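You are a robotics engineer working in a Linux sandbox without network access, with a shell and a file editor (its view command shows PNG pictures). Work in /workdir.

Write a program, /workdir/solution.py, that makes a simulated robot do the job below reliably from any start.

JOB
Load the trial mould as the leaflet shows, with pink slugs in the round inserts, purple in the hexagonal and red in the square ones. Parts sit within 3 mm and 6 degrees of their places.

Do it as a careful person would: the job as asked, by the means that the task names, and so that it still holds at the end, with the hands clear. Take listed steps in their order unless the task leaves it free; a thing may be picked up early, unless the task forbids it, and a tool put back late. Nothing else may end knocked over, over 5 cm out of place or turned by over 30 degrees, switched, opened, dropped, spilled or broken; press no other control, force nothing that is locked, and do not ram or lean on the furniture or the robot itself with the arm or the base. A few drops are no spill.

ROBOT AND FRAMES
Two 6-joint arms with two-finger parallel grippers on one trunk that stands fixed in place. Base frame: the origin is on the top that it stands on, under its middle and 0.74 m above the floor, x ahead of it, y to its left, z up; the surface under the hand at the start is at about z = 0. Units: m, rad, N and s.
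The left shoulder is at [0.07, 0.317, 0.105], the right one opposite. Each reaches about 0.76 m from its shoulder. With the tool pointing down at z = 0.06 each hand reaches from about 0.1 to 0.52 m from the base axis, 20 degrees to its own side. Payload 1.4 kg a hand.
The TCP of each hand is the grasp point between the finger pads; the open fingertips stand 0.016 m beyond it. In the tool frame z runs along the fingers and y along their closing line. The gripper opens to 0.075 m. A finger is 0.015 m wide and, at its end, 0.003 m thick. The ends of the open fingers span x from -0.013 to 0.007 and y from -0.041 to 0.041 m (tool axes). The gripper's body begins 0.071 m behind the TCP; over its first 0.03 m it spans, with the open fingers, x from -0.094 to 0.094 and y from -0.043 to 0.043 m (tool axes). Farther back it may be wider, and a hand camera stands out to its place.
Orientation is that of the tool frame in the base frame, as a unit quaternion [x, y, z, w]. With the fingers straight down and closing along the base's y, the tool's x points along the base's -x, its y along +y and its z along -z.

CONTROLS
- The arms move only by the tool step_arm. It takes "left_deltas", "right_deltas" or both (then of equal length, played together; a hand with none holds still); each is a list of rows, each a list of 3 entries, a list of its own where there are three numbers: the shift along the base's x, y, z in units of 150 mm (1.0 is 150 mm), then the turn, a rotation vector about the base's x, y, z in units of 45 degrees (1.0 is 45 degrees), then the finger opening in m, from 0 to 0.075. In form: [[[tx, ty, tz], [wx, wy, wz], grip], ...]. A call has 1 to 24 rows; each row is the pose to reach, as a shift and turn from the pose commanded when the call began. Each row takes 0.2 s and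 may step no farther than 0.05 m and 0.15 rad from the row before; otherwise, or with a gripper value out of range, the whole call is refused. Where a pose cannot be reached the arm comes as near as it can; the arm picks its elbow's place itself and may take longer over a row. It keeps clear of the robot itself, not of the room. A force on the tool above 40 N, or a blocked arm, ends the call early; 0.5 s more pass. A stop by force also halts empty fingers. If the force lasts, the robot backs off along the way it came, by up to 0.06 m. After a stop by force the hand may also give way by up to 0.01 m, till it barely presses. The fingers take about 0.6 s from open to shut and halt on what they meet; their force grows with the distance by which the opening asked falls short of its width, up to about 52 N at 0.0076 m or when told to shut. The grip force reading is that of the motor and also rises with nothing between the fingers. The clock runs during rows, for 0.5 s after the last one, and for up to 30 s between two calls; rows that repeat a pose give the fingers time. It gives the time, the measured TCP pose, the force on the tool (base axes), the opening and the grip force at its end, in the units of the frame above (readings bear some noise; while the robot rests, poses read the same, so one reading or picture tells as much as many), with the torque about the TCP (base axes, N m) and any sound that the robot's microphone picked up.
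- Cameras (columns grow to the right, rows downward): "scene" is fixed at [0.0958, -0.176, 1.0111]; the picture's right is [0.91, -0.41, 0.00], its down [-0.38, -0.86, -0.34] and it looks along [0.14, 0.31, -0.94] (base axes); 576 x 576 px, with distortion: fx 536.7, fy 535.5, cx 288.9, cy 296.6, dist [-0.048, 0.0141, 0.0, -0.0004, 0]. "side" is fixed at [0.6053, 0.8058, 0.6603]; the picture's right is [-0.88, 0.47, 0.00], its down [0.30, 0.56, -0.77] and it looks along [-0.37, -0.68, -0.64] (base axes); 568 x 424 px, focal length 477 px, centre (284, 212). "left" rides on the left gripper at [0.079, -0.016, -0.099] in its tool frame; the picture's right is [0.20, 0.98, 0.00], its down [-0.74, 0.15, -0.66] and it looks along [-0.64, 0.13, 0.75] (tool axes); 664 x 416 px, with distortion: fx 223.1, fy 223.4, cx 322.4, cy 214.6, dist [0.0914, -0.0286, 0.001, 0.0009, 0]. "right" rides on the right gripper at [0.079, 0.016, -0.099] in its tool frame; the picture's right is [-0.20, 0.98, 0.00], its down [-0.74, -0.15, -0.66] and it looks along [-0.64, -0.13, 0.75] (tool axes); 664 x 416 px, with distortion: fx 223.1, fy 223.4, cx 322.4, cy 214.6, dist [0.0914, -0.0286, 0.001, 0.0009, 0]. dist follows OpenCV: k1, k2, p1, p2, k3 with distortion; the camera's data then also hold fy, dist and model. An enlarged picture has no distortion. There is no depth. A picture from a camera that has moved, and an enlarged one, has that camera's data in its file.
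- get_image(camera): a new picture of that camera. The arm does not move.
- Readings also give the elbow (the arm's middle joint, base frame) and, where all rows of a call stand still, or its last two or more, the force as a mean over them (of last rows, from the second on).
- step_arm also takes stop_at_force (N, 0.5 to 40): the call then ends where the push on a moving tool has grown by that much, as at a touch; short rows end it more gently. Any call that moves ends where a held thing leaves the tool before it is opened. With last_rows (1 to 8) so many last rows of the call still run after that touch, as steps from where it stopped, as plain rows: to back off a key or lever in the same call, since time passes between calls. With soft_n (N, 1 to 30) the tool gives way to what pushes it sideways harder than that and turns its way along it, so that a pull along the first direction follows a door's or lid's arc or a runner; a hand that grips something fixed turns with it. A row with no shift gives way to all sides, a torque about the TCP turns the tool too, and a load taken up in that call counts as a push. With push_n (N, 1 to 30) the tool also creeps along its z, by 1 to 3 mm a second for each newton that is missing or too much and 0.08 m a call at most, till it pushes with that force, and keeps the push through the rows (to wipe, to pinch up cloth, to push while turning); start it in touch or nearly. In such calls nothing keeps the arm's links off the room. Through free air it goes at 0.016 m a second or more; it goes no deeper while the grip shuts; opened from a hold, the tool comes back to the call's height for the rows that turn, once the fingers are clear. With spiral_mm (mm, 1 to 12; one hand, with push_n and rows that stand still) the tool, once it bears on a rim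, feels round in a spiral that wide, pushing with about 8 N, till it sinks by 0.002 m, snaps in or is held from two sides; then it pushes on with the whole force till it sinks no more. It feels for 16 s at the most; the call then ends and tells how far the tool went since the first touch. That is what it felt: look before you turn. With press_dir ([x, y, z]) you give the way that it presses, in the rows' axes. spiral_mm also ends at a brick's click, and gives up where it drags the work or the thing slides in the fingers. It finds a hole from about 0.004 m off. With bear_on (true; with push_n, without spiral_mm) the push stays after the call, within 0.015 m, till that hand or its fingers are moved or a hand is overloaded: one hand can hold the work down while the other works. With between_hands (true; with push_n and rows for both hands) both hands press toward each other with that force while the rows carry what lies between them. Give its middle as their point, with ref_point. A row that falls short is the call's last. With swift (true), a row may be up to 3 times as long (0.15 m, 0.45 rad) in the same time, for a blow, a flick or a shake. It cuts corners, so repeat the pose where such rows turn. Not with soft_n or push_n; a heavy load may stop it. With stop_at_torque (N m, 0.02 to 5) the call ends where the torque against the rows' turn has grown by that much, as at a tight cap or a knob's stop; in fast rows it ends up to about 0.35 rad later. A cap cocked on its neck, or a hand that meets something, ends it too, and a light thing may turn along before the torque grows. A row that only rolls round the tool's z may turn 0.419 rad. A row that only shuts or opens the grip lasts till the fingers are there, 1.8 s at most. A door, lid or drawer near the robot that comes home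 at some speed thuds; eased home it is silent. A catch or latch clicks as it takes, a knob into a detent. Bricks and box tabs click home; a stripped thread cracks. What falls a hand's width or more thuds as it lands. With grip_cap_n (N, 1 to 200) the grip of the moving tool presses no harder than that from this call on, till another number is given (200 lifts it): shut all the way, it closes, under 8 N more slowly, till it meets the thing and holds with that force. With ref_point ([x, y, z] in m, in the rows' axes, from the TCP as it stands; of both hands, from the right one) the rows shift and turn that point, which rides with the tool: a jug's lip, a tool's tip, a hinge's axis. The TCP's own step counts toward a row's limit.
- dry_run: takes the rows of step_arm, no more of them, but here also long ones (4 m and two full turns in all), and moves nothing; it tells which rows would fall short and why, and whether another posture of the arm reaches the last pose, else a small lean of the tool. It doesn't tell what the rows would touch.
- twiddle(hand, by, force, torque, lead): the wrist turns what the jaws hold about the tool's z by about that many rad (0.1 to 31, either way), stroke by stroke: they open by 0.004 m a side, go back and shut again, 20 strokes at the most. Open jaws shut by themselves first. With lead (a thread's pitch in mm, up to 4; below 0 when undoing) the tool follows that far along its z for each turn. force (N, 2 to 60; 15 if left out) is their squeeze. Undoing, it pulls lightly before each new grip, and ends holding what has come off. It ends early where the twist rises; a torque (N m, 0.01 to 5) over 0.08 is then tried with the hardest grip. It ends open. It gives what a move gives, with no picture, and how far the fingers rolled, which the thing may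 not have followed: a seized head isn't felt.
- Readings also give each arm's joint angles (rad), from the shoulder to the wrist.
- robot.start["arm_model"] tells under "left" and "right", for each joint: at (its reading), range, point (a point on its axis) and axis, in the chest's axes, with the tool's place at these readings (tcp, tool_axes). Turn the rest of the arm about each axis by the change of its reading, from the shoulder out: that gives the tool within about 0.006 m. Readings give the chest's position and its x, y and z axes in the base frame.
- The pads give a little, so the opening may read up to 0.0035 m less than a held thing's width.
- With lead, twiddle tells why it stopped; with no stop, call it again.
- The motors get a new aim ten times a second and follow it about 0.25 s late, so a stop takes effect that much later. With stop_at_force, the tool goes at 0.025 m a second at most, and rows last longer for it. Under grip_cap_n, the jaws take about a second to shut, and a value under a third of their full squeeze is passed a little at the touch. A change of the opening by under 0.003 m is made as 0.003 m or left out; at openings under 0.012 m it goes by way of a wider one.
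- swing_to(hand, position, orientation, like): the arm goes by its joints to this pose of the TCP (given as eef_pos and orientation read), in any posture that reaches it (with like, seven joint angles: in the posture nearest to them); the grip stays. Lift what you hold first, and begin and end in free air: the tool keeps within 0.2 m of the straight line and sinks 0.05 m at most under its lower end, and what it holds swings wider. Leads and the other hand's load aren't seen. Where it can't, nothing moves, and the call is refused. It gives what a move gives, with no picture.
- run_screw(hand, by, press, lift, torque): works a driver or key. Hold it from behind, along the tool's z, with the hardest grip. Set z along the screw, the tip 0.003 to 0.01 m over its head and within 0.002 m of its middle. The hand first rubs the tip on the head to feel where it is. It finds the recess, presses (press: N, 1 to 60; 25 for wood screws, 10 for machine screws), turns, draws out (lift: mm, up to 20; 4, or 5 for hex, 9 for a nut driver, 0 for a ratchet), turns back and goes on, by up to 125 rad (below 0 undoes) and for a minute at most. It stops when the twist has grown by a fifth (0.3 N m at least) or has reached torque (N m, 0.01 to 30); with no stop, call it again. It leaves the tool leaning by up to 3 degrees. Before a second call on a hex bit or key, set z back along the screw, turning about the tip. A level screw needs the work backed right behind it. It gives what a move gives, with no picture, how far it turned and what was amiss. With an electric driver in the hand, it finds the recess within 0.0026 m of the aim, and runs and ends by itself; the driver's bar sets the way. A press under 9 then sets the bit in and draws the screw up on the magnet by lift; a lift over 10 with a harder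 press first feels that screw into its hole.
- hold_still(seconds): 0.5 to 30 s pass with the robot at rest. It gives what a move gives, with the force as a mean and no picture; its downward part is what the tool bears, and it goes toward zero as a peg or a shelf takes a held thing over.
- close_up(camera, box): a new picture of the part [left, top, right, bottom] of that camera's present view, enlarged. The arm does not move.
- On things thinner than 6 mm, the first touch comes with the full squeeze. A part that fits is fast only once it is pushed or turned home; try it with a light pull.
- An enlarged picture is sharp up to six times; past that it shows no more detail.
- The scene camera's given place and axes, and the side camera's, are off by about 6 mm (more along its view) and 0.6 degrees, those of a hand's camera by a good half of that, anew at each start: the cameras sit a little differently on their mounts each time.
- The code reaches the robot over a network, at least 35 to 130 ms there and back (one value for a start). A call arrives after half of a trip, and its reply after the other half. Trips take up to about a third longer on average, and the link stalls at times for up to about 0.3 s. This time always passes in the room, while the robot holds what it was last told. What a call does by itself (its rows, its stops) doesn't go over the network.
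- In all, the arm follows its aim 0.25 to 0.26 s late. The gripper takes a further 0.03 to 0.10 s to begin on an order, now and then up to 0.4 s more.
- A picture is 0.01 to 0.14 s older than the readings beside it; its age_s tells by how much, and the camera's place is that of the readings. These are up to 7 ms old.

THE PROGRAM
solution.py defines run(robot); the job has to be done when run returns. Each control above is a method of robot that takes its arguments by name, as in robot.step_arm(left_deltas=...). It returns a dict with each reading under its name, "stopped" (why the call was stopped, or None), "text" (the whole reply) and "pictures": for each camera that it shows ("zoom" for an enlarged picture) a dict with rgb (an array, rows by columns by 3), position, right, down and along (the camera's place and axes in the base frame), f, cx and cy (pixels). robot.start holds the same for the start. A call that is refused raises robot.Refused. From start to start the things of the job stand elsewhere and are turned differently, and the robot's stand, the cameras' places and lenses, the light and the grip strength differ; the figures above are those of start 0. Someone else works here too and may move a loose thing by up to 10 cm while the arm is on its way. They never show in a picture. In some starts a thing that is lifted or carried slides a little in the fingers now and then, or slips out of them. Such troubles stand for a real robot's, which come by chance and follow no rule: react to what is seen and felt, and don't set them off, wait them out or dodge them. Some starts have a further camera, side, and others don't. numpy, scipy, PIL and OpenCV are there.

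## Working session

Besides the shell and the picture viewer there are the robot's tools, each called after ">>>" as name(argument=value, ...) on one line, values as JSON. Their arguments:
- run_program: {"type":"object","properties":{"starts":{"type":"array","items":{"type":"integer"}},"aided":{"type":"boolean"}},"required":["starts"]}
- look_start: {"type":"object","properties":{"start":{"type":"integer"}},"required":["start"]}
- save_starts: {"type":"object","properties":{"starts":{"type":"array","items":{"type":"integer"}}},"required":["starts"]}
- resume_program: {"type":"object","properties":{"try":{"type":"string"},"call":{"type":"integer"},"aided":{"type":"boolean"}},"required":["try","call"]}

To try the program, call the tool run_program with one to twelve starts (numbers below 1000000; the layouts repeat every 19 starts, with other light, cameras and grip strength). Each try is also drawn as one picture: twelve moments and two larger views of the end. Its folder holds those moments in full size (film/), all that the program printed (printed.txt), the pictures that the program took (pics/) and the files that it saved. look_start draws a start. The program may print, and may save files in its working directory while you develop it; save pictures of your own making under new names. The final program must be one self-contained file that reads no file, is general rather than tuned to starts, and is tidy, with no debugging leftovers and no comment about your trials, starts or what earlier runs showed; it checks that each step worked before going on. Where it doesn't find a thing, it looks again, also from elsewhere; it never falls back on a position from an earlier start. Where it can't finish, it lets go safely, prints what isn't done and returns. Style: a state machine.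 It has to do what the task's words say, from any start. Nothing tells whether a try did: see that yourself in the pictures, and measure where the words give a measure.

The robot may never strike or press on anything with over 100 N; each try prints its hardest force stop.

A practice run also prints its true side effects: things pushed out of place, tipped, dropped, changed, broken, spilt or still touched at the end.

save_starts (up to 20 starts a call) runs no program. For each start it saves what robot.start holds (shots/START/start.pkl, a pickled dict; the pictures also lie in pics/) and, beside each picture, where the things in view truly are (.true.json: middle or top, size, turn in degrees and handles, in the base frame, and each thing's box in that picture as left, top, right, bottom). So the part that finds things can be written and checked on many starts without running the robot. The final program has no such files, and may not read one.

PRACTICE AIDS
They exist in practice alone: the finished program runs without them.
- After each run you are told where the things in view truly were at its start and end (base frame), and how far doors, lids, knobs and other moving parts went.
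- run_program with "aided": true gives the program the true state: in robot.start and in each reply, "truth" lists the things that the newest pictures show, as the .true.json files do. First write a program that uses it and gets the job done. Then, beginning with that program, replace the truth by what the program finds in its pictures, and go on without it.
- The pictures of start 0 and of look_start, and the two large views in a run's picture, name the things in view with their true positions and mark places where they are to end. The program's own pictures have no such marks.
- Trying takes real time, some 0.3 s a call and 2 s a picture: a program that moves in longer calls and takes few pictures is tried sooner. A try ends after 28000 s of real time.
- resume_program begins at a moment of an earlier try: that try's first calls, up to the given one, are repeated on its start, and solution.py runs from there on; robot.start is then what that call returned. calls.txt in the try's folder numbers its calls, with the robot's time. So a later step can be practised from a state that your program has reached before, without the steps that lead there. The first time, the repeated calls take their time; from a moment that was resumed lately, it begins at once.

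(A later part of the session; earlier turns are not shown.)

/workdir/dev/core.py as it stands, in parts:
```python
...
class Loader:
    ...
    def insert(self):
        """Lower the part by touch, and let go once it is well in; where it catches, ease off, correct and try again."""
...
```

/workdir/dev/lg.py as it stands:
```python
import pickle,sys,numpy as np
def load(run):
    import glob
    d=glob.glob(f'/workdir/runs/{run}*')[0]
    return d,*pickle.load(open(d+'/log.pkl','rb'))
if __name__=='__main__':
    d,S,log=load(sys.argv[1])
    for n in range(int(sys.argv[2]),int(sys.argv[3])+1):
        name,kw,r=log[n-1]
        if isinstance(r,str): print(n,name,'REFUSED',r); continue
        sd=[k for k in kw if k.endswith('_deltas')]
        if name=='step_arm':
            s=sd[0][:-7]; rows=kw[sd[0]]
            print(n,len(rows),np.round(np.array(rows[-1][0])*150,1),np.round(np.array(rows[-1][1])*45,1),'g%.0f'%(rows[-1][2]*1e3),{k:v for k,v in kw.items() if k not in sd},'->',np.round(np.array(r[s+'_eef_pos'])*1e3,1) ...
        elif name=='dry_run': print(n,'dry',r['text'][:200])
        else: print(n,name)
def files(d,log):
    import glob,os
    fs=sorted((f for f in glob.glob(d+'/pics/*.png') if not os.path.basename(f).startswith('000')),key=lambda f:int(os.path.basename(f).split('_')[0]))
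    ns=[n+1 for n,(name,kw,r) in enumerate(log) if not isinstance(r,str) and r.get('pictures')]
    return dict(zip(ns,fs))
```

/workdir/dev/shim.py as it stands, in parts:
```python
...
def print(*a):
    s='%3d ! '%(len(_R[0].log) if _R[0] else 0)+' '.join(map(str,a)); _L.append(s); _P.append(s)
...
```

View /workdir/runs/015_start117/film.png

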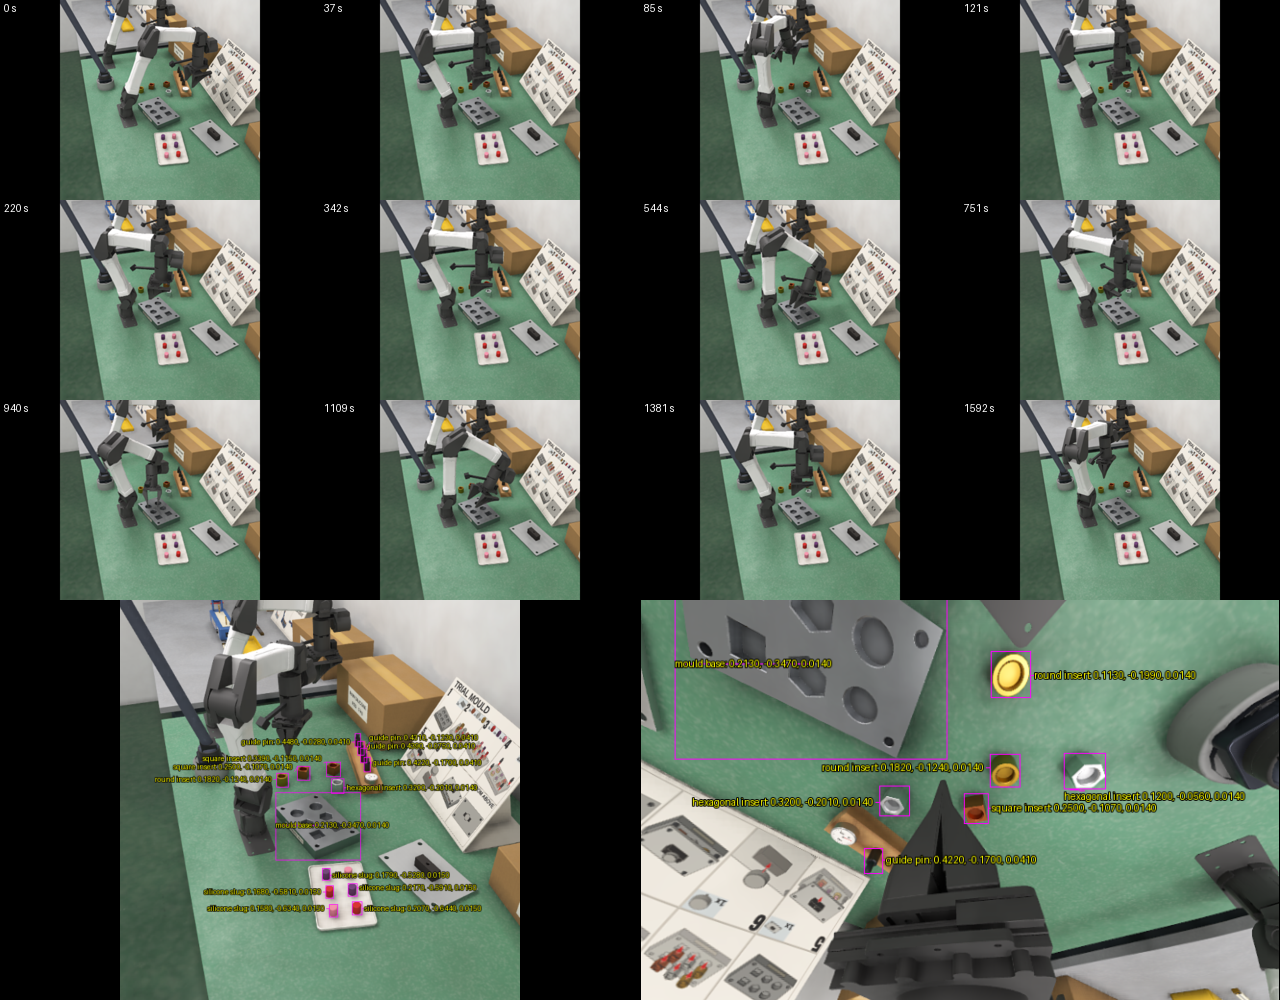

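```bash
cd /workdir; cat dev/src/e_view.py; cat dev/show.py dev/replay.py dev/cap.py
```

```text
# ---------------------------------------------------------------------------- pictures and fitting

class View:
    """A picture with its lens, the camera's pose and the blocks that hide parts of the scene."""

    def __init__(self, picture, camera, blocks=()):
        self.picture, self.rgb, self.camera, self.blocks = picture, picture["rgb"], camera, list(blocks)
        self.size = np.array(self.rgb.shape[1::-1])
        self.focal = np.array([picture["f"], picture.get("fy", picture["f"])])
        self.centre = np.array([picture["cx"], picture["cy"]]) - 0.5
        self.distortion = np.array(picture.get("dist", np.zeros(5)), float)
        self.tone = cv2.GaussianBlur(self.rgb.astype(np.float32) / 255, (0, 0), 0.7)
        self.hsv = cv2.cvtColor(self.tone, cv2.COLOR_RGB2HSV)
        self.fields = {}

    @property
    def eye(self):
        return self.camera[:3, 3]

    def project(self, points):
        local = (np.asarray(points) - self.eye) @ self.camera[:3, :3]
        depth = np.maximum(local[..., 2], 1e-4)
        x, y = local[..., 0] / depth, local[..., 1] / depth
        k1, k2, p1, p2, k3 = self.distortion
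        square = np.minimum(x * x + y * y, 3.0)
        gain = 1 + square * (k1 + square * (k2 + square * k3))
        return np.stack([x * gain + 2 * p1 * x * y + p2 * (square + 2 * x * x),
                         y * gain + p1 * (square + 2 * y * y) + 2 * p2 * x * y], -1) * self.focal + self.centre

    def rays(self, pixels):
        ideal = cv2.undistortPoints(((np.reshape(pixels, (-1, 1, 2)) - self.centre) / self.focal),
                                    np.eye(3), self.distortion)[:, 0]
        return unit(np.column_stack([ideal, np.ones(len(ideal))])) @ self.camera[:3, :3].T

    def on_plane(self, pixels, z):
        rays = self.rays(pixels)
        return self.eye + rays * ((z - self.eye[2]) / np.minimum(rays[:, 2], -1e-3))[:, None]

    def inside(self, pixels, border=3):
        return ((pixels > border) & (pixels < self.size - 1 - border)).all(-1)

    def sees(self, points, blocks=()):
        return self.inside(self.project(points)) & ~hidden(points, self.eye, self.blocks + list(blocks), 1 * MM)

    def scale_at(self, point):
        """Pixels per metre at a point."""
        return self.focal[0] / max((point - self.eye) @ self.camera[:3, 2], 0.03)

    @staticmethod
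    def sample(image, pixels):
        pixels = pixels.astype(np.float32)
        return cv2.remap(image, pixels[..., 0], pixels[..., 1], cv2.INTER_LINEAR, borderMode=cv2.BORDER_REPLICATE)

    def tint(self, colour):
        """A picture that is 1 where this one has the colour, else 0."""
        (first, last), (pale, rich), (dark, bright) = COLOURS[colour]
        hue, saturation, value = np.moveaxis(self.hsv, -1, 0)
        return (((hue - first) % 360 <= last - first) & (saturation >= pale) & (saturation <= rich)
                & (value >= dark) & (value <= bright)).astype(np.float32)

    @cached_property
    def open(self):
        """A picture that is 1 where the view is not blocked."""
        pixels = np.dstack(np.meshgrid(*(np.arange(2.0, size, 4) for size in self.size)))
        blocked = hidden(self.eye + self.rays(pixels), self.eye, self.blocks, 2 * MM)
        return cv2.resize(1 - blocked.reshape(pixels.shape[:2]).astype(np.float32), tuple(self.size))

    def from_above(self, colour, points):
        """How much of a colour a grid of points shows, and which of them are in view."""
        pixels = self.project(points)
        return self.sample(self.tint(colour), pixels), (self.sample(self.open, pixels) > 0.9) & self.inside(pixels)

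    def share(self, kind, where, blocks=()):
        """The share of what is in view of a thing that has its colour."""
        corners = self.project(apply(where, kind.shape.points))
        pixels = np.dstack(np.meshgrid(*np.linspace(corners.min(0), corners.max(0), 40).T))
        rays = self.rays(pixels)
        shown = self.inside(pixels).ravel() & (first_hit(self.eye, rays, placed(kind.shape.blocks, where))
                                               < first_hit(self.eye, rays, self.blocks + list(blocks), 0.5 * MM))
        return self.sample(self.tint(kind.colour), pixels).ravel()[shown].sum() / max(shown.sum(), 1)

    def edge_field(self, blur):
        """Edge strength as a vector at twice the edge normal's angle, spread over about blur pixels."""
        level = max(0, round(2 * np.log2(max(blur, 1))))
        if not self.fields:
            gx, gy = (cv2.Sobel(np.sqrt(self.tone), cv2.CV_32F, *order) / 8 for order in ((1, 0), (0, 1)))
            doubled = np.dstack([(gx * gx - gy * gy).sum(2), 2 * (gx * gy).sum(2)])
            power = length(doubled)[..., None]
            self.fields[None] = doubled / (power + 0.02 ** 2)
        if level not in self.fields:
            self.fields[level] = cv2.GaussianBlur(self.fields[None], (0, 0), 2 ** (level / 2))
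        return self.fields[level]


class Outline:
    """The visible edge points of a shape at some pose in a view, and how they move with the pose."""

    def __init__(self, view, shape, where, blocks=()):
        eye = apply(inverse(where), view.eye)
        points, tangents, weights = shape.edges_facing(eye)
        keep = ~hidden(points + 2 * MM * unit(eye - points), eye, shape.blocks, -0.1 * MM)
        self.whole = weights[keep].sum()
        keep[keep] = view.sees(apply(where, points[keep]), blocks)
        points, tangents, self.weights = points[keep], tangents[keep], weights[keep]
        world = apply(where, points)
        self.pixels = view.project(world)
        slide = np.stack([view.project(world + 1e-5 * axis) - self.pixels for axis in where[:3, :3].T], -1) / 1e-5
        self.motion = np.concatenate([slide, np.cross((points - shape.middle)[:, None], slide)], -1)
        run = np.einsum("nij,nj->ni", slide, tangents)
        self.scale = view.scale_at(apply(where, shape.middle))
        self.weights = self.weights * np.minimum(length(run) / self.scale, 1)
        self.along = unit(run)
        self.across = self.along[:, ::-1] * [1, -1]

    def support(self, view, steps, blur):
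        """Mean edge support after each of many small changes of pose."""
        every = max(1, len(self.pixels) // 150)
        across, weights = self.across[::every], self.weights[::every]
        moved = self.pixels[::every] + (steps @ self.motion[::every].reshape(-1, 6).T).reshape(len(steps), -1, 2)
        doubled = np.column_stack([across[:, 0] ** 2 - across[:, 1] ** 2, 2 * across[:, 0] * across[:, 1]])
        values = view.sample(view.edge_field(blur), moved) * view.inside(moved, 0)[..., None]
        return values.reshape(len(steps), -1) @ (doubled * weights[:, None]).ravel() / weights.sum()

    def match(self, view, reach):
        """Distance to the likeliest picture edge across each point, and how clear that edge is."""
        offsets = np.arange(-reach - 1.5, reach + 1.51, 0.5)
        line = self.pixels[:, None] + offsets[:, None] * self.across[:, None]
        profile = sum(view.sample(view.tone, line + k * self.along[:, None]) for k in (-1.2, 0, 1.2)) / 3
        slope = length((profile[:, 3:] - profile[:, :-3]) / np.sqrt(profile.mean(1, keepdims=True) + 0.01)) / 3
        offsets = offsets[1:-2] + 0.25
        peaks = (slope[:, 1:-1] >= slope[:, :-2]) & (slope[:, 1:-1] > slope[:, 2:])
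        appeal = peaks * np.sqrt(slope[:, 1:-1]) * np.exp(-(offsets[1:-1] / reach) ** 2)
        rows, best = np.arange(len(slope)), appeal.argmax(1) + 1
        left, top, right = (slope[rows, best + k] for k in (-1, 0, 1))
        distance = offsets[best] + np.clip(0.25 * (left - right) / np.minimum(left - 2 * top + right, -1e-9), -0.5, 0.5)
        return distance, top ** 2 / (top ** 2 + 0.015 ** 2) * (appeal.max(1) > 0)


@dataclass
class Fit:
    """A fitted pose: the share of edges found, the share and length of those in view, and the information gained."""
    where: np.ndarray
    quality: float = 0.0
    seen: float = 0.0
    extent: float = 0.0
    information: np.ndarray = field(default_factory=lambda: np.zeros((6, 6)))

    @property
    def merit(self):
        """The length of edge that is found beyond what chance would give."""
        return (self.quality - 0.3) * self.extent


def spread(shift, rise, lean, yaw):
    """Standard deviations of a pose along and about the base axes, from mm and degrees."""
    return np.array([shift * MM, shift * MM, rise * MM, lean * DEG, lean * DEG, yaw * DEG]) + 1e-6


def own_axes(where):
    """The matrix that takes a step in a pose's own axes to the base axes."""
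    return np.kron(np.eye(2), where[:3, :3])


def refine(views, shape, start, prior, sigma, blocks=(), reaches=(2.0, 1.2, 0.7, 0.5, 0.4)):
    """Pull a shape's edges on to those in the pictures, looking less far (mm) in each round."""
    where, stiffness = start, own_axes(prior).T @ np.diag(sigma ** -2) @ own_axes(prior)
    for reach in reaches:
        slopes, distances, weights, widths, seen = [], [], [], [], 0.0
        for view in views:
            outline = Outline(view, shape, where, blocks)
            if len(outline.pixels) < 8:
                continue
            pixels = max(reach * MM * outline.scale, 1.5)
            distance, clarity = outline.match(view, pixels)
            noise = np.hypot(0.35, 0.08 * MM * outline.scale)
            slopes.append(np.einsum("ni,nij->nj", outline.across, outline.motion) / noise)
            distances.append(distance / noise)
            weights.append(np.column_stack([outline.weights, clarity]))
            widths.append(np.full(len(distance), max(0.3 * pixels / noise, 1.0)))
            seen = max(seen, outline.weights.sum() / outline.whole)
        if not slopes:
            return Fit(where)
        slopes, distances, weights, widths = map(np.concatenate, (slopes, distances, weights, widths))
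        drift, step = step_between(prior, where, shape.middle), np.zeros(6)
        for _ in range(5):
            trust = weights.prod(1) / (4 * MM) / (1 + ((distances - slopes @ step) / widths) ** 2) ** 1.5
            information = slopes.T @ (slopes * trust[:, None])
            step = np.linalg.solve(information + stiffness, slopes.T @ (trust * distances) - stiffness @ drift)
        where = nudged(where, step, shape.middle)
    found = weights.prod(1) * np.exp(-0.5 * ((distances - slopes @ step) / 2.0) ** 2)
    return Fit(where, found.sum() / weights[:, 0].sum(), seen, weights[:, 0].sum(), information)


def locate(views, shape, guesses, sigma, blocks=(), tries=600):
    """Best fit of a shape near any of the guessed poses, each uncertain by sigma."""
    random, view, leads = np.random.default_rng(0), views[0], []
    play = max(sigma[:3].max(), sigma[3:5].max() * shape.radius / 2)
    for guess in guesses:
        outline = Outline(view, shape, guess, blocks)
        if len(outline.pixels) < 8:
            continue
        steps, size = np.zeros((1, 6)), 1.0
        while True:
            blur = max(0.4 * size * play, 0.5 * MM) * outline.scale
            steps = np.vstack([steps, steps[random.integers(len(steps), size=tries)]
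                               + random.normal(size=(tries, 6)) * sigma * size])
            score = outline.support(view, steps @ own_axes(guess), blur) * np.exp(-0.02 * ((steps / sigma) ** 2).sum(1))
            steps, size = steps[np.argsort(-score)[:12]], size / 2
            if size * play < 0.4 * MM:
                break
        leads.append((score.max(), nudged(guess, steps[0] @ own_axes(guess), shape.middle), guess))
    leads.sort(key=lambda lead: -lead[0])
    fits = [refine(views, shape, start, guess, sigma, blocks) for _, start, guess in leads[:3 + len(leads) // 8]]
    return max(fits, key=lambda fit: fit.merit, default=Fit(guesses[0]))


import sys,cv2; sys.path.insert(0,'/workdir/dev')
from lg import *; from mont import mont
d,S,log=load(sys.argv[1]); F=files(d,log); ns=[min(F,key=lambda k:abs(k-int(a))) for a in sys.argv[2:]]
mont([cv2.imread(F[n]) for n in ns],min(3,len(ns)) if len(ns)!=4 else 2,'/workdir/pics/tmp.png',labels=ns,bgr=True)
"""Replay a logged run through a solution module."""
import sys,cv2,importlib.util,pickle,numpy as np
sys.path.insert(0,'/workdir/dev')
from lg import load,files
class End(BaseException): pass
class Fake:
    class Refused(Exception): pass
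    def __init__(s,run,upto=None):
        s.d,s.start,s.calls=load(run); s.F=files(s.d,s.calls); s.log=[]; s.upto=upto or len(s.calls)
        for c,p in s.start['pictures'].items(): p['rgb']=cv2.imread(f'{s.d}/pics/000_{c}.png')[...,::-1].copy()
    def picture(s,n):
        p=dict(list(s.calls[n-1][2]['pictures'].values())[0]); p['rgb']=cv2.imread(s.F[n])[...,::-1].copy(); p['n']=n; return p
    def __getattr__(s,name):
        def f(**kw):
            n=len(s.log)+1
            if n>s.upto: raise End
            nm,_,r=s.calls[n-1]
            if nm!=name: print('DIVERGED at',n,nm,name); raise End
            s.log.append(None)
            if isinstance(r,str): raise s.Refused(r)
            if r.get('pictures'): r=dict(r,pictures={list(r['pictures'])[0]:s.picture(n)})
            return r
        return f
def module(path):
    sp=importlib.util.spec_from_file_location('sol',path); m=importlib.util.module_from_spec(sp); sys.modules['sol']=m; sp.loader.exec_module(m); return m
"""Replay runs and save every fit with its inputs: cases/RUN.pkl"""
import sys,os,io,contextlib; sys.path.insert(0,'/workdir/dev')
from replay import *
os.makedirs('/workdir/cases',exist_ok=True); os.chdir('/tmp')
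for run in sys.argv[1:]:
    r=Fake(run,int(os.environ.get("UPTO",0))); m=module(r.d+'/solution.py'); out=[]; last={}
    loc=m.locate
    def locate(views,shape,guesses,sigma,blocks=(),**kw):
        f=loc(views,shape,guesses,sigma,blocks,**kw)
        last.update(views=[(v.picture.get('n'),v.camera,v.blocks) for v in views],guesses=guesses,sigma=sigma,blocks=list(blocks),where=f.where,q=f.quality,seen=f.seen); return f
    m.locate=locate; L=[None]
    init=m.Loader.__init__
    def ini(s,robot): init(s,robot); L[0]=s
    m.Loader.__init__=ini
    def note(tag,*a):
        if len(a)==4 and isinstance(a[1],m.Fit):
            s=L[0]; out.append(dict(last,tag=tag,kind=a[0],n=len(r.log),state=sys._getframe(2).f_code.co_name,tool=s.hand.tool,width=s.hand.width,hold=s.hold,part=s.part and s.part.kind.name,
                things=[(t.kind.name,t.where,t.host is not None) for t in s.bench.things],truth=r.calls[len(r.log)-1][2].get('truth')))
    m.note=note
    with contextlib.redirect_stdout(io.StringIO()):
        try: m.run(r)
        except End: pass
    pickle.dump(out,open(f'/workdir/cases/{run}.pkl','wb')); print(run,len(out),len(r.log),len(r.calls))
```

```bash
cd /workdir; python dev/show.py 015_start117 18 85 94 125; head -100 runs/015_start126/notes.txt | grep -v "q0.[0-3]"
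```

```text
  0 FIND_MOULD  t=0
  3  recognise mould q0.78 s0.93 c0.87 at(229 -356 0.3|0.1)
  3  recognise mould q0.40 s0.83 c0.67 at(208 -588 -16.0|6.2)
  3  recognise mould q0.41 s0.51 c0.59 at(384 -519 -11.1|4.6)
  3 CALIBRATE  t=5
  5  learn mould q0.76 s0.82 c0.00 at(230 -357 0.1|0.6) d(1.2 -1.7 0.1|0.6 -0.1)
  7  learn mould q0.76 s0.77 c0.00 at(229 -357 -0.2|0.6) d(0.3 0.8 -0.2|0.6 0.2)
  9  learn mould q0.75 s0.64 c0.00 at(231 -359 0.5|0.8) d(1.8 -0.1 0.5|0.8 -0.2)
 11  learn mould q0.76 s0.77 c0.00 at(226 -361 0.4|0.1) d(-0.8 -0.4 0.4|0.1 -0.1)
 13  learn mould q0.78 s0.76 c0.00 at(226 -363 0.3|0.3) d(-0.7 -0.4 0.3|0.3 -0.2)
 15  learn mould q0.81 s0.60 c0.00 at(228 -363 0.1|0.6) d(0.4 -0.2 0.1|0.6 0.2)
 17  learn mould q0.75 s0.73 c0.00 at(227 -364 -0.2|0.1) d(0.1 -0.7 -0.2|0.1 -0.2)
 17 SURVEY  t=44
 19  learn mould q0.79 s0.93 c0.00 at(228 -362 -0.7|0.4) d(0.7 1.1 -0.7|0.4 0.1)
 19  recognise lid q0.41 s0.80 c0.78 at(208 -608 -5.6|1.3)
 19  recognise lid q0.86 s0.50 c0.79 at(392 -542 -0.7|0.3)
 19  recognise rack q0.84 s0.62 c0.83 at(410 -116 1.3|0.3)
 19  recognise tray q0.73 s0.76 c0.77 at(209 -613 -4.4|0.3)
 20  recognise guide pin q0.89 s0.39 c0.63 at(422 -65 13.0|0.5)
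 21  recognise guide pin q0.91 s0.46 c0.47 at(431 -18 13.7|0.5)
 22  recognise pink slug q0.85 s0.88 c1.00 at(237 -554 2.2|0.3)
 23  recognise pink slug q0.75 s0.64 c0.99 at(175 -650 5.6|1.0)
 24  recognise purple slug q0.92 s0.89 c0.93 at(187 -549 2.6|0.4)
 25  recognise purple slug q0.90 s0.91 c0.92 at(231 -608 1.7|0.3)
 26  recognise red slug q0.86 s0.92 c0.99 at(226 -662 1.3|0.3)
 27  recognise red slug q0.90 s0.93 c0.99 at(182 -602 2.1|0.3)
 28  recognise round insert q0.88 s0.91 c0.75 at(268 -72 3.1|0.3)
 29  recognise round insert q0.87 s0.87 c0.38 at(162 -198 2.2|0.4)
 30  recognise hexagonal insert q0.80 s0.83 c0.51 at(353 -293 0.4|0.5)
 31  recognise hexagonal insert q0.78 s0.93 c0.58 at(179 -102 2.3|0.3)
 32  recognise square insert q0.87 s0.91 c0.98 at(287 -127 2.2|0.4)
 37  learn mould q0.77 s0.92 c0.00 at(225 -363 -0.9|0.2) d(-1.3 0.2 -0.9|0.2 -0.1)
 37  recognise lid q0.40 s0.67 c0.89 at(207 -604 -2.1|0.6)
 37  recognise rack q0.83 s0.47 c0.81 at(412 -116 -1.3|0.1)
 37  recognise tray q0.79 s0.66 c0.94 at(208 -614 -3.1|0.3)
 38  recognise thermometer q0.87 s0.67 c0.69 at(389 -216 7.7|0.4)
 39  recognise guide pin q0.88 s0.57 c0.69 at(402 -160 11.3|0.1)
 47  learn mould q0.76 s0.67 c0.00 at(225 -362 -0.6|0.4) d(-2.4 -0.1 -0.6|0.4 0.1)
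 47  recognise lid q0.46 s0.33 c0.91 at(225 -371 -2.3|0.3)
 47  recognise lid q0.45 s0.71 c0.90 at(206 -606 -4.0|0.8)
 47  recognise tray q0.81 s0.74 c0.92 at(206 -611 -1.7|0.6)
 47  recognise tray q0.69 s0.56 c0.81 at(395 -543 -0.9|0.3)
 49  learn mould q0.91 s0.01 c0.00 at(227 -363 0.2|0.0) d(-0.0 -1.9 0.2|0.0 -0.0)
 49  recognise lid q0.84 s0.86 c0.85 at(392 -546 0.4|0.5)
 49  recognise lid q0.52 s0.55 c0.97 at(206 -612 -5.4|0.3)
 49  recognise tray q0.85 s0.76 c0.95 at(206 -610 -0.2|1.1)
 51  learn mould q0.86 s0.07 c0.00 at(228 -362 1.0|0.2) d(1.0 -1.0 1.0|0.2 -0.1)
 51  recognise lid q0.74 s0.90 c0.85 at(393 -546 0.7|0.2)
 51  recognise lid q0.46 s0.74 c1.00 at(631 -484 -2.2|1.2)
 51  recognise tray q0.41 s0.70 c0.73 at(624 -479 0.4|1.2)
 52  recognise square insert q0.45 s0.64 c0.43 at(388 -238 21.6|1.4)
 54  recognise lid q0.49 s0.64 c0.92 at(665 -202 0.9|0.3)
 54  recognise rack q0.85 s0.87 c0.88 at(414 -115 2.2|0.9)
 54  recognise tray q0.48 s0.63 c0.80 at(659 -198 1.5|1.1)
 55  recognise guide pin q0.88 s0.57 c0.58 at(415 -111 14.4|0.4)
 60  recognise rack q0.89 s0.75 c0.94 at(414 -113 2.2|1.2)
 61  recognise guide pin q0.87 s0.56 c0.61 at(426 -62 14.8|0.9)
 62  recognise square insert q0.94 s0.16 c0.57 at(429 4 -1.0|0.7)
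 66  learn mould q0.74 s0.45 c0.00 at(226 -359 -2.1|0.8) d(-0.8 2.3 -2.1|0.8 0.0)
 66  recognise lid q0.57 s0.21 c0.69 at(247 -362 -0.3|0.8)
 67  recognise square insert q0.41 s0.35 c0.82 at(382 -147 2.5|0.4)
 68  recognise square insert q0.79 s0.84 c0.27 at(79 -150 1.0|0.9)
 70  learn mould q0.82 s0.86 c0.00 at(226 -360 -0.7|0.8) d(-0.9 1.8 -0.7|0.8 -0.0)
 70  recognise lid q0.80 s0.63 c0.72 at(389 -543 -1.8|0.4)
 70  recognise rack q0.86 s0.40 c0.89 at(398 -173 -0.1|0.3)
 72  recognise square insert q0.59 s0.21 c0.40 at(394 -107 28.1|0.1)
 73  recognise square insert q0.44 s0.12 c0.11 at(417 -167 28.2|0.5)
 74  recognise square insert q0.40 s0.36 c0.88 at(377 -181 1.4|0.2)
 74 CHOOSE  t=258
 74 SURVEY  t=258
 79  recognise square insert q0.79 s0.30 c0.55 at(425 15 11.9|90.2)
 83  recognise square insert q0.42 s0.58 c0.36 at(401 -182 50.2|90.0)
 84  recognise square insert q0.44 s0.57 c0.73 at(352 -227 19.0|89.4)
```

```bash
cd /workdir; python dev/show.py 015_start117 86 95 126 19; cp pics/tmp.png pics/a.png; python dev/show.py 015_start126 66 68 70 19; grep "square insert q0.[6-9]" runs/015_start126/notes.txt
```

```text
 32  recognise square insert q0.87 s0.91 c0.98 at(287 -127 2.2|0.4)
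 62  recognise square insert q0.94 s0.16 c0.57 at(429 4 -1.0|0.7)
 68  recognise square insert q0.79 s0.84 c0.27 at(79 -150 1.0|0.9)
 79  recognise square insert q0.79 s0.30 c0.55 at(425 15 11.9|90.2)
 97  recognise square insert q0.60 s0.32 c0.32 at(438 -101 42.2|89.7)
111  recognise square insert q0.80 s0.84 c0.27 at(78 -151 -0.5|0.5)
128  recognise square insert q0.92 s0.88 c0.88 at(288 -125 1.7|0.3)
155  recognise square insert q0.60 s0.53 c0.43 at(402 -192 47.3|90.3)
156  recognise square insert q0.60 s0.62 c0.42 at(416 -135 44.6|90.1)
170  recognise square insert q0.67 s0.19 c0.00 at(454 -31 14.2|90.0)
178  recognise square insert q0.76 s0.18 c0.36 at(428 -80 43.6|90.2)
192  recognise square insert q0.62 s0.49 c0.45 at(379 -235 18.8|76.3)
220  recognise square insert q0.83 s0.84 c0.28 at(79 -151 -0.4|0.4)
252  recognise square insert q0.93 s0.94 c0.85 at(289 -126 1.5|0.1)
256  recognise square insert q0.65 s0.17 c0.00 at(483 7 14.7|90.0)
330  recognise square insert q0.79 s0.15 c0.86 at(458 -3 -2.3|0.1)
341  recognise square insert q0.94 s0.11 c0.27 at(455 -90 13.0|90.0)
401  recognise square insert q0.96 s0.09 c0.30 at(433 20 8.5|90.1)
406  recognise square insert q0.80 s0.36 c0.33 at(457 -29 5.0|29.3)
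414  recognise square insert q0.82 s0.84 c0.27 at(79 -151 -0.2|0.3)
```

View /workdir/pics/a.png

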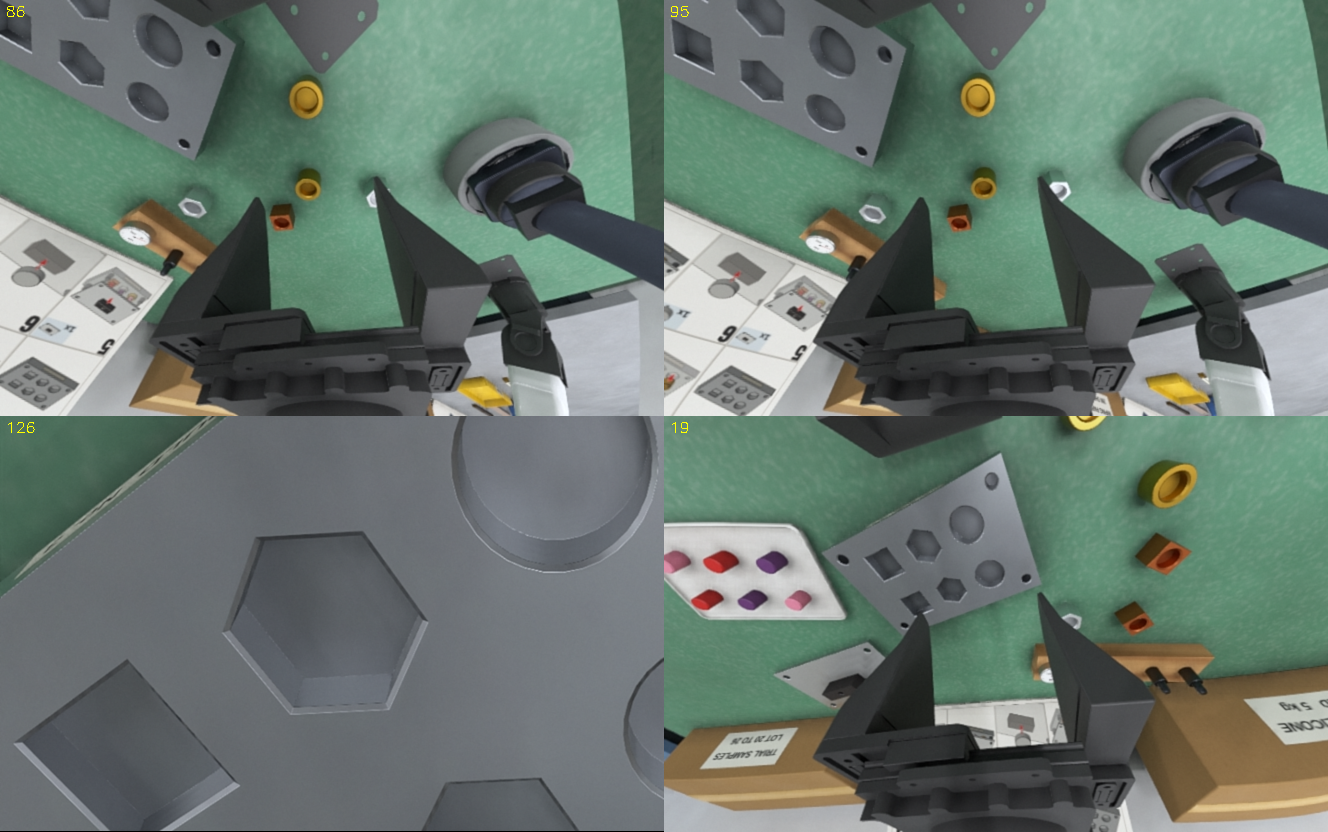

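View /workdir/pics/tmp.png

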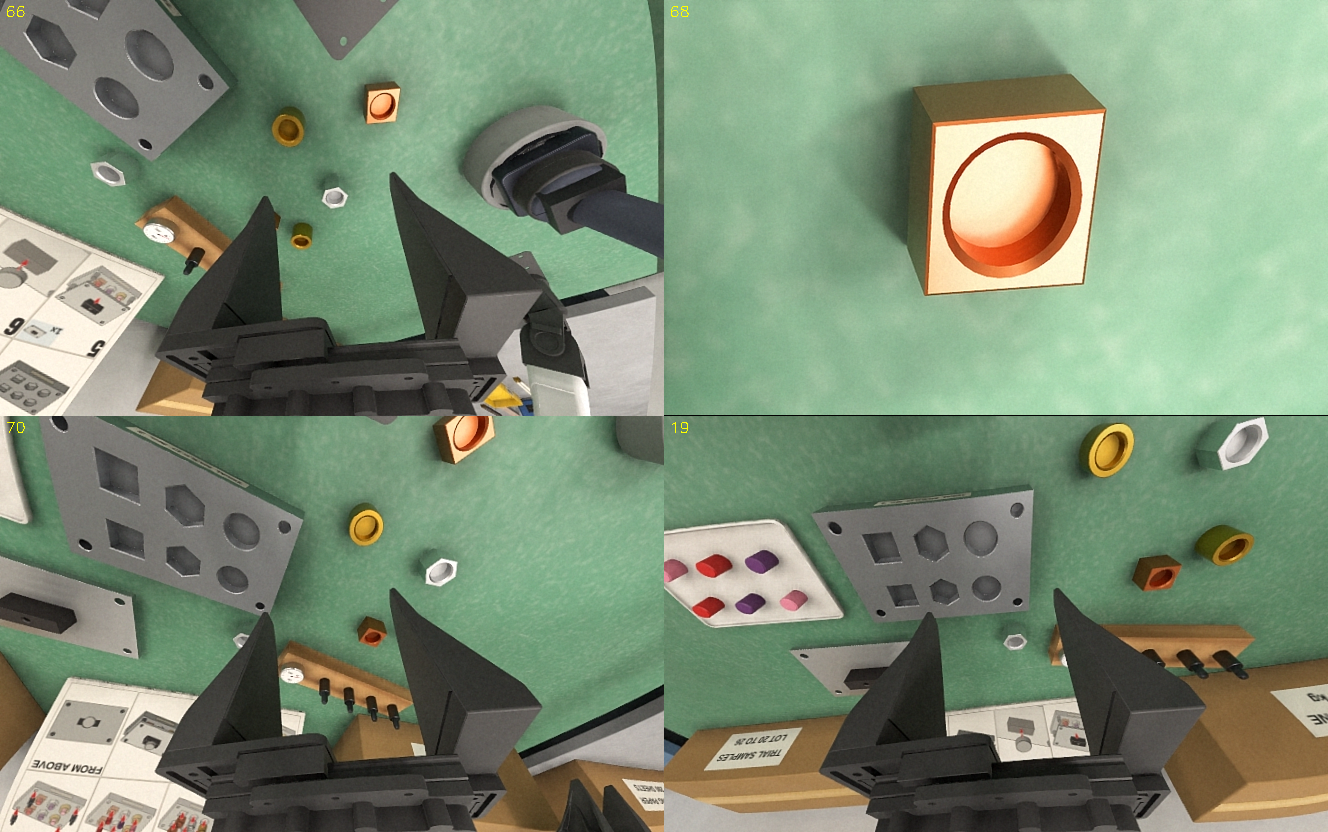

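```bash
cd /workdir; python dev/lg.py 015_start117 83 96 | cut -c1-260; echo; python dev/lg.py 015_start114 226 243 | cut -c1-260; cat dev/lg.py
```

```text
83 close_up
84 close_up
85 5 [-120.  -107.2    3.6] [-15.1  10.5   9.9] g75 {} -> [ 120.1 -180.3  155.7] [0.1, -1.4, -0.3] 0.0749 
86 get_image
87 close_up
88 close_up
89 close_up
90 close_up
91 close_up
92 close_up
93 close_up
94 7 [ 53.1 -45.8   3.6] [  0.9   0.6 -30.1] g75 {} -> [ 129.  -184.4  156. ] [-0.9, -0.8, -0.2] 0.0749 
95 get_image
96 close_up

226 13 [  4.5 -57.2  51.6] [-12.3 -18.5  55.1] g75 {} -> [330.3 219.  154.3] [1.0, -0.5, -1.0] 0.0746 
227 get_image
228 8 [  2.4 163.    0.4] [ 0.1 -0.4 33.9] g75 {} -> [334.3 380.  155.3] [-1.4, -1.7, -0.3] 0.0746 
229 get_image
230 6 [-144.5  -81.5    6.2] [ -3.1  18.2 -17. ] g75 {} -> [203.4 302.  159. ] [1.5, 0.7, 1.6] 0.0746 
231 get_image
232 7 [-31.1 -66.9   3.1] [  0.3   1.9 -30.9] g75 {} -> [199.7 281.6 157.8] [2.1, 1.9, 1.1] 0.0746 
233 get_image
234 9 [-26.   81.9   4.1] [ 0.4  1.6 37.6] g75 {} -> [200.3 298.8 157.3] [-1.2, -0.2, -0.6] 0.0746 
235 get_image
236 12 [  42.4 -216.3   -1.5] [ -7.5 -15.7 -50.4] g75 {} -> [242.   83.5 156.1] [-1.5, 2.4, -2.8] 0.0746 
237 get_image
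238 5 [-116.6  105.9    6.3] [14.3 10.1 -9.9] g75 {} -> [138.8 179.6 160.2] [1.7, -0.9, 1.8] 0.0746 
239 get_image
240 24 [  6.1 220.7   1.8] [  1.1   2.2 110.5] g75 {} -> [170.6 214.2 158.2] [1.6, -1.2, 1.0] 0.0746 
241 step_arm REFUSED row 1 steps farther than a row can; nothing moved
242 5 [114.1  15.9 -27.7] [ 0.7  1.7 21.4] g75 {} -> [282.3 233.7 129.6] [1.8, -0.4, 0.9] 0.0746 
243 get_image
import pickle,sys,numpy as np
def load(run):
    import glob
    d=glob.glob(f'/workdir/runs/{run}*')[0]
    return d,*pickle.load(open(d+'/log.pkl','rb'))
if __name__=='__main__':
    d,S,log=load(sys.argv[1])
    for n in range(int(sys.argv[2]),int(sys.argv[3])+1):
        name,kw,r=log[n-1]
        if isinstance(r,str): print(n,name,'REFUSED',r); continue
        sd=[k for k in kw if k.endswith('_deltas')]
        if name=='step_arm':
            s=sd[0][:-7]; rows=kw[sd[0]]
            print(n,len(rows),np.round(np.array(rows[-1][0])*150,1),np.round(np.array(rows[-1][1])*45,1),'g%.0f'%(rows[-1][2]*1e3),{k:v for k,v in kw.items() if k not in sd},'->',np.round(np.array(r[s+'_eef_pos'])*1e3,1),r[s+'_contact_force'],r[s+'_grip_width'],r['stopped'] or '')
        elif name=='dry_run': print(n,'dry',r['text'][:200])
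        else: print(n,name)
def files(d,log):
    import glob,os
    fs=sorted((f for f in glob.glob(d+'/pics/*.png') if not os.path.basename(f).startswith('000')),key=lambda f:int(os.path.basename(f).split('_')[0]))
    ns=[n+1 for n,(name,kw,r) in enumerate(log) if not isinstance(r,str) and r.get('pictures')]
    return dict(zip(ns,fs))
```

```bash
cd /workdir; for s in 124 130 115 125 127 128; do echo "=== $s"; grep -E '^ *[0-9]+ (!|SURVEY|SET_DOWN|REVIEW|GIVE)| plan rest' runs/015_start$s/notes.txt | awk '{printf "%s | ", $0} END{print ""}' | sed 's/  */ /g' | cut -c1-1500; done
```

```text
=== 124
 17 SURVEY t=32 | 505 REVIEW t=1017 | 555 ! PICK: the thermometer is not where it was | 555 REVIEW t=1087 | 573 SURVEY t=1159 | 686 SURVEY t=1559 | 796 SURVEY t=1960 | 822 ! PICK: the arm stopped: stopped in row 21 (right hand): the force on the tool passed its limit at 40 N (the readings are from after the stop); the commanded pose is now the measured one | 822 REVIEW t=2136 | 828 SURVEY t=2144 | 936 SURVEY t=2480 | 1032 ! PICK: the thermometer is not where it was | 1032 REVIEW t=2756 | 1038 SURVEY t=2762 | 1117 ! Traceback (most recent call last): | 
=== 130
 17 SURVEY t=47 | 137 ! ALIGN: the hexagonal insert has left the fingers | 138 REVIEW t=418 | 151 SURVEY t=434 | 260 SURVEY t=1174 | 372 SURVEY t=1627 | 729 REVIEW t=2651 | 793 REVIEW t=2717 | 
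=== 115
 17 SURVEY t=32 | 216 SET_DOWN square insert t=594 | 228 ! SET_DOWN: there is no place to set the square insert down | 228 REVIEW t=601 | 487 REVIEW t=961 | 551 REVIEW t=1056 | 
=== 125
 17 SURVEY t=51 | 522 REVIEW t=1086 | 555 ! CARRY: the lid cannot be made out in the fingers | 555 REVIEW t=1126 | 556 ! REVIEW: the lid has left the fingers | 557 REVIEW t=1128 | 578 SURVEY t=1152 | 625 REVIEW t=1223 | 
=== 127
 17 SURVEY t=46 | 232 ! ALIGN: the round insert has slid in the fingers | 233 ! RECOVER: the round insert has left the fingers | 235 REVIEW t=736 | 246 SURVEY t=752 | 268 SURVEY t=799 | 302 SURVEY t=916 | 366 ! PICK: the purple slug is not where it was | 367 REVIEW t=1030 | 394 SURVEY t=1061 | 610 REVIEW t=1329 | 677 REVIEW t=1417 | 
=== 128
 17 SURVEY t=37 | 114 ! ALIGN: the hexagonal insert has slid in the fingers | 114 REVIEW t=390 | 115 ! REVIEW: the hexagonal insert has left the fingers | 116 REVIEW t=393 | 140 ! PICK: the square insert has left the fingers | 142 REVIEW t=456 | 156 SURVEY t=474 | 194 ! PICK: the hexagonal insert is not where it was | 195 REVIEW t=636 | 213 SURVEY t=661 | 550 REVIEW t=1159 | 620 REVIEW t=1246 | 
```

```bash
cd /workdir; cat > /tmp/t.py <<'E'
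import sys; sys.path.insert(0,'/workdir/dev')
from lg import *
d,S,log=load('015_start117')
for n in (85,94):
    print(n,log[n-1][2]['text'][:1200]); print(np.round(np.array([np.r_[np.array(r[0])*150,np.array(r[1])*45] for r in log[n-1][1]['right_deltas']]),1))
d,S,log=load('015_start114')
for n in (230,232,234,240):
    print(n,log[n-1][2]['text'][:900]); print()
E
python /tmp/t.py
```

```text
85 clock: 90.3
left_eef_pos: [0.3978, 0.2974, 0.1385]
left_orientation: [-0.003, 1.0, -0.002, 0.0]
left_contact_force: [0.2, 0.0, -0.2]
left_torque: [0.01, 0.0, -0.03]
left_grip_width: 0.0749
left_grip_force: 0.1
left_joint angles: [0.003, 0.438, 0.0, 1.234, 1.47, 1.566, 0.009]
left_elbow: [0.1923, 0.2989, 0.3441]
right_eef_pos: [0.1201, -0.1803, 0.1557]
right_orientation: [-0.483, 0.875, -0.006, -0.028]
right_contact_force: [0.1, -1.4, -0.3]
right_torque: [0.0, -0.03, 0.01]
right_grip_width: 0.0749
right_grip_force: 0.2
right_joint angles: [1.063, -0.305, 0.0, 1.97, 1.529, 1.55, 0.054]
right_elbow: [0.0309, -0.352, 0.357]
right joints allow a turn about the tool's z of: [0.0, 0.0]
chest position: [0.0002, 0.0001, 0.1049]
chest axes: [[1.0, 0.0, 0.0], [0.0, 1.0, 0.0], [0.0, 0.0, 1.0]]
[[ -27.4  -18.6    0.6   -2.9    2.3    2. ]
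 [ -53.2  -38.9    1.2   -5.8    4.5    4. ]
 [ -77.4  -60.5    1.9   -8.8    6.6    6. ]
 [ -99.6  -83.3    2.7  -11.9    8.6    7.9]
 [-120.  -107.2    3.6  -15.1   10.5    9.9]]
94 clock: 97.1
left_eef_pos: [0.3978, 0.2974, 0.1385]
left_orientation: [-0.003, 1.0, -0.002, 0.0]
left_contact_force: [0.5, 0.5, 0.5]
left_torque: [-0.01, -0.03, -0.03]
left_grip_width: 0.0749
left_grip_force: 0.2
left_joint angles: [0.003, 0.438, 0.0, 1.234, 1.47, 1.566, 0.009]
left_elbow: [0.1923, 0.2989, 0.3441]
right_eef_pos: [0.129, -0.1844, 0.156]
right_orientation: [-0.448, 0.893, -0.003, -0.029]
right_contact_force: [-0.9, -0.8, -0.2]
right_torque: [0.0, 0.02, 0.01]
right_grip_width: 0.0749
right_grip_force: 0.1
right_joint angles: [0.986, -0.302, 0.0, 1.969, 1.529, 1.546, 0.056]
right_elbow: [0.028, -0.3489, 0.3569]
right hand out of reach, approached as far as the arm can: row 2 (row 2: joint 4 at its end (1 is at the shoulder); short by 0.011 m and 0.07 rad)
right joints allow a turn about the tool's z of: [0.349, -0.524]
chest position: [0.0002, 0.0001, 0.1049]
chest axes: [[1.0, 0.0, 0.0], [0.0, 1.0, 0.0], [0.0, 0.0, 1.0]]
[[  8.9  -4.7   0.5   0.1   0.1  -4.3]
 [ 17.5 -10.1   1.    0.2   0.2  -8.6]
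 [ 25.7 -16.1   1.5   0.3   0.3 -12.9]
 [ 33.3 -22.7   2.    0.4   0.4 -17.2]
 [ 40.5 -29.9   2.6   0.6   0.5 -21.5]
 [ 47.1 -37.6   3.1   0.7   0.5 -25.8]
 [ 53.1 -45.8   3.6   0.9   0.6 -30.1]]
230 clock: 300.4
left_eef_pos: [0.2034, 0.302, 0.159]
left_orientation: [-0.01, 1.0, -0.003, -0.023]
left_contact_force: [1.5, 0.7, 1.6]
left_torque: [-0.02, 0.02, -0.04]
left_grip_width: 0.0746
left_grip_force: 0.1
left_joint angles: [-0.019, -0.271, 0.0, 1.932, 1.527, 1.566, 0.0]
left_elbow: [0.0089, 0.2991, 0.3589]
left hand out of reach, approached as far as the arm can: row 6 (row 6: joint 4 at its end (1 is at the shoulder); short by 0.014 m and 0.035 rad)
right_eef_pos: [0.3969, -0.2973, 0.1313]
right_orientation: [0.002, 1.0, 0.003, -0.002]
right_contact_force: [0.7, -0.1, 0.2]
right_torque: [0.0, -0.02, -0.01]
right_grip_width: 0.0749
right_grip_force: 0.1
right_joint angles: [0.005, 0.435, 0.0, 1.271, 1.442, 1.566, 0.009]
right_elbow: [0.1909, -0.2989, 0.3449]
left joints allow a turn about the tool's z of: [0.524, -0.524]
chest position: [0.0001, -0.0001, 0.1051]
chest axes: [[1.0

232 clock: 301.9
left_eef_pos: [0.1997, 0.2816, 0.1578]
left_orientation: [0.064, 0.998, -0.003, -0.027]
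left_contact_force: [2.1, 1.9, 1.1]
left_torque: [0.01, -0.02, -0.02]
left_grip_width: 0.0746
left_grip_force: 0.0
left_joint angles: [0.124, -0.276, 0.0, 1.943, 1.531, 1.562, -0.005]
left_elbow: [0.009, 0.306, 0.3592]
left hand out of reach, approached as far as the arm can: row 3 (row 3: joint 4 at its end (1 is at the shoulder); short by 0.011 m and 0.07 rad)
right_eef_pos: [0.3969, -0.2973, 0.1313]
right_orientation: [0.002, 1.0, 0.003, -0.002]
right_contact_force: [-1.0, 0.4, 0.1]
right_torque: [-0.02, 0.02, -0.03]
right_grip_width: 0.0749
right_grip_force: 0.0
right_joint angles: [0.005, 0.435, 0.0, 1.271, 1.442, 1.566, 0.009]
right_elbow: [0.1909, -0.2989, 0.3449]
left joints allow a turn about the tool's z of: [0.524, -0.524]
chest position: [0.0001, -0.0001, 0.1051]
chest axes: [

234 clock: 303.4
left_eef_pos: [0.2003, 0.2988, 0.1573]
left_orientation: [-0.01, 1.0, -0.004, -0.029]
left_contact_force: [-1.2, -0.2, -0.6]
left_torque: [0.05, 0.0, -0.03]
left_grip_width: 0.0746
left_grip_force: 0.1
left_joint angles: [-0.005, -0.274, 0.0, 1.944, 1.529, 1.564, 0.014]
left_elbow: [0.008, 0.3001, 0.3588]
left hand out of reach, approached as far as the arm can: row 3 (row 3: joint 4 at its end (1 is at the shoulder); short by 0.011 m and 0.07 rad)
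right_eef_pos: [0.3969, -0.2973, 0.1313]
right_orientation: [0.002, 1.0, 0.003, -0.002]
right_contact_force: [0.4, 0.0, -0.5]
right_torque: [0.0, 0.04, 0.0]
right_grip_width: 0.0749
right_grip_force: 0.1
right_joint angles: [0.005, 0.435, 0.0, 1.271, 1.442, 1.566, 0.009]
right_elbow: [0.1909, -0.2989, 0.3449]
left joints allow a turn about the tool's z of: [0.524, -0.524]
chest position: [0.0001, -0.0001, 0.1051]
chest axes: [[1.0

240 clock: 310.6
left_eef_pos: [0.1706, 0.2142, 0.1582]
left_orientation: [0.327, 0.945, 0.005, -0.023]
left_contact_force: [1.6, -1.2, 1.0]
left_torque: [0.02, 0.0, 0.04]
left_grip_width: 0.0746
left_grip_force: 0.1
left_joint angles: [0.658, -0.284, 0.0, 1.946, 1.527, 1.567, -0.01]
left_elbow: [0.017, 0.3329, 0.3581]
left hand out of reach, approached as far as the arm can: row 5 (row 5: joint 4 at its end (1 is at the shoulder); short by 0.006 m and 0.035 rad)
right_eef_pos: [0.3969, -0.2973, 0.1313]
right_orientation: [0.002, 1.0, 0.003, -0.002]
right_contact_force: [-0.4, 0.0, 0.5]
right_torque: [0.02, 0.0, -0.02]
right_grip_width: 0.0749
right_grip_force: 0.1
right_joint angles: [0.005, 0.435, 0.0, 1.271, 1.442, 1.566, 0.009]
right_elbow: [0.1909, -0.2989, 0.3449]
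left joints allow a turn about the tool's z of: [0.524, -0.524]
chest position: [0.0001, -0.0001, 0.1051]
chest axes: [[1.0
```

```bash
cd /workdir; cat > /tmp/t.py <<'E'
import sys,glob,re,collections; sys.path.insert(0,'/workdir/dev')
from lg import *
for dd in sorted(glob.glob('/workdir/runs/01[45]_*')):
    d,S,log=load(dd.split('/')[-1])
    out=[]
    prev={s:np.array(S[s+'_eef_pos']) for s in('left','right')}
    for n,(name,kw,r) in enumerate(log,1):
        if name=='step_arm' and not isinstance(r,str):
            s=[k for k in kw if k.endswith('_deltas')][0][:-7]
            want=prev[s]+np.array(kw[s+'_deltas'][-1][0])*.15; got=np.array(r[s+'_eef_pos']); prev[s]=got
            if np.linalg.norm(want-got)>0.02 and not r['stopped']: out.append((n,int(np.linalg.norm(want-got)*1e3),np.round(want*1e3).astype(int).tolist()))
    print(dd.split('/')[-1],len(out),out[:8])
E
python /tmp/t.py
```

```text
014_start100 0 []
014_start101 0 []
014_start102 0 []
014_start103 0 []
014_start104 4 [(38, 61, [178, -366, 161]), (52, 78, [129, -414, 162]), (94, 34, [177, -233, 160]), (651, 30, [158, -174, 171])]
014_start110 0 []
015_start114 28 [(31, 56, [173, 235, 162]), (34, 67, [126, 189, 163]), (54, 46, [174, 362, 162]), (232, 54, [172, 235, 162]), (234, 70, [174, 364, 162]), (240, 187, [145, 400, 162]), (270, 59, [172, 235, 162]), (272, 62, [173, 363, 162])]
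015_start115 0 []
015_start116 0 []
015_start117 15 [(37, 55, [181, -358, 160]), (46, 47, [136, -411, 161]), (94, 60, [173, -226, 159]), (114, 49, [181, -360, 160]), (208, 49, [195, -291, 159]), (596, 20, [188, -346, 112]), (598, 38, [196, -335, 129]), (605, 33, [193, -338, 128])]
015_start118 1 [(90, 30, [179, -226, 160])]
015_start124 0 []
015_start125 0 []
015_start126 0 []
015_start127 0 []
015_start128 0 []
015_start130 0 []
015_start131 0 []
```

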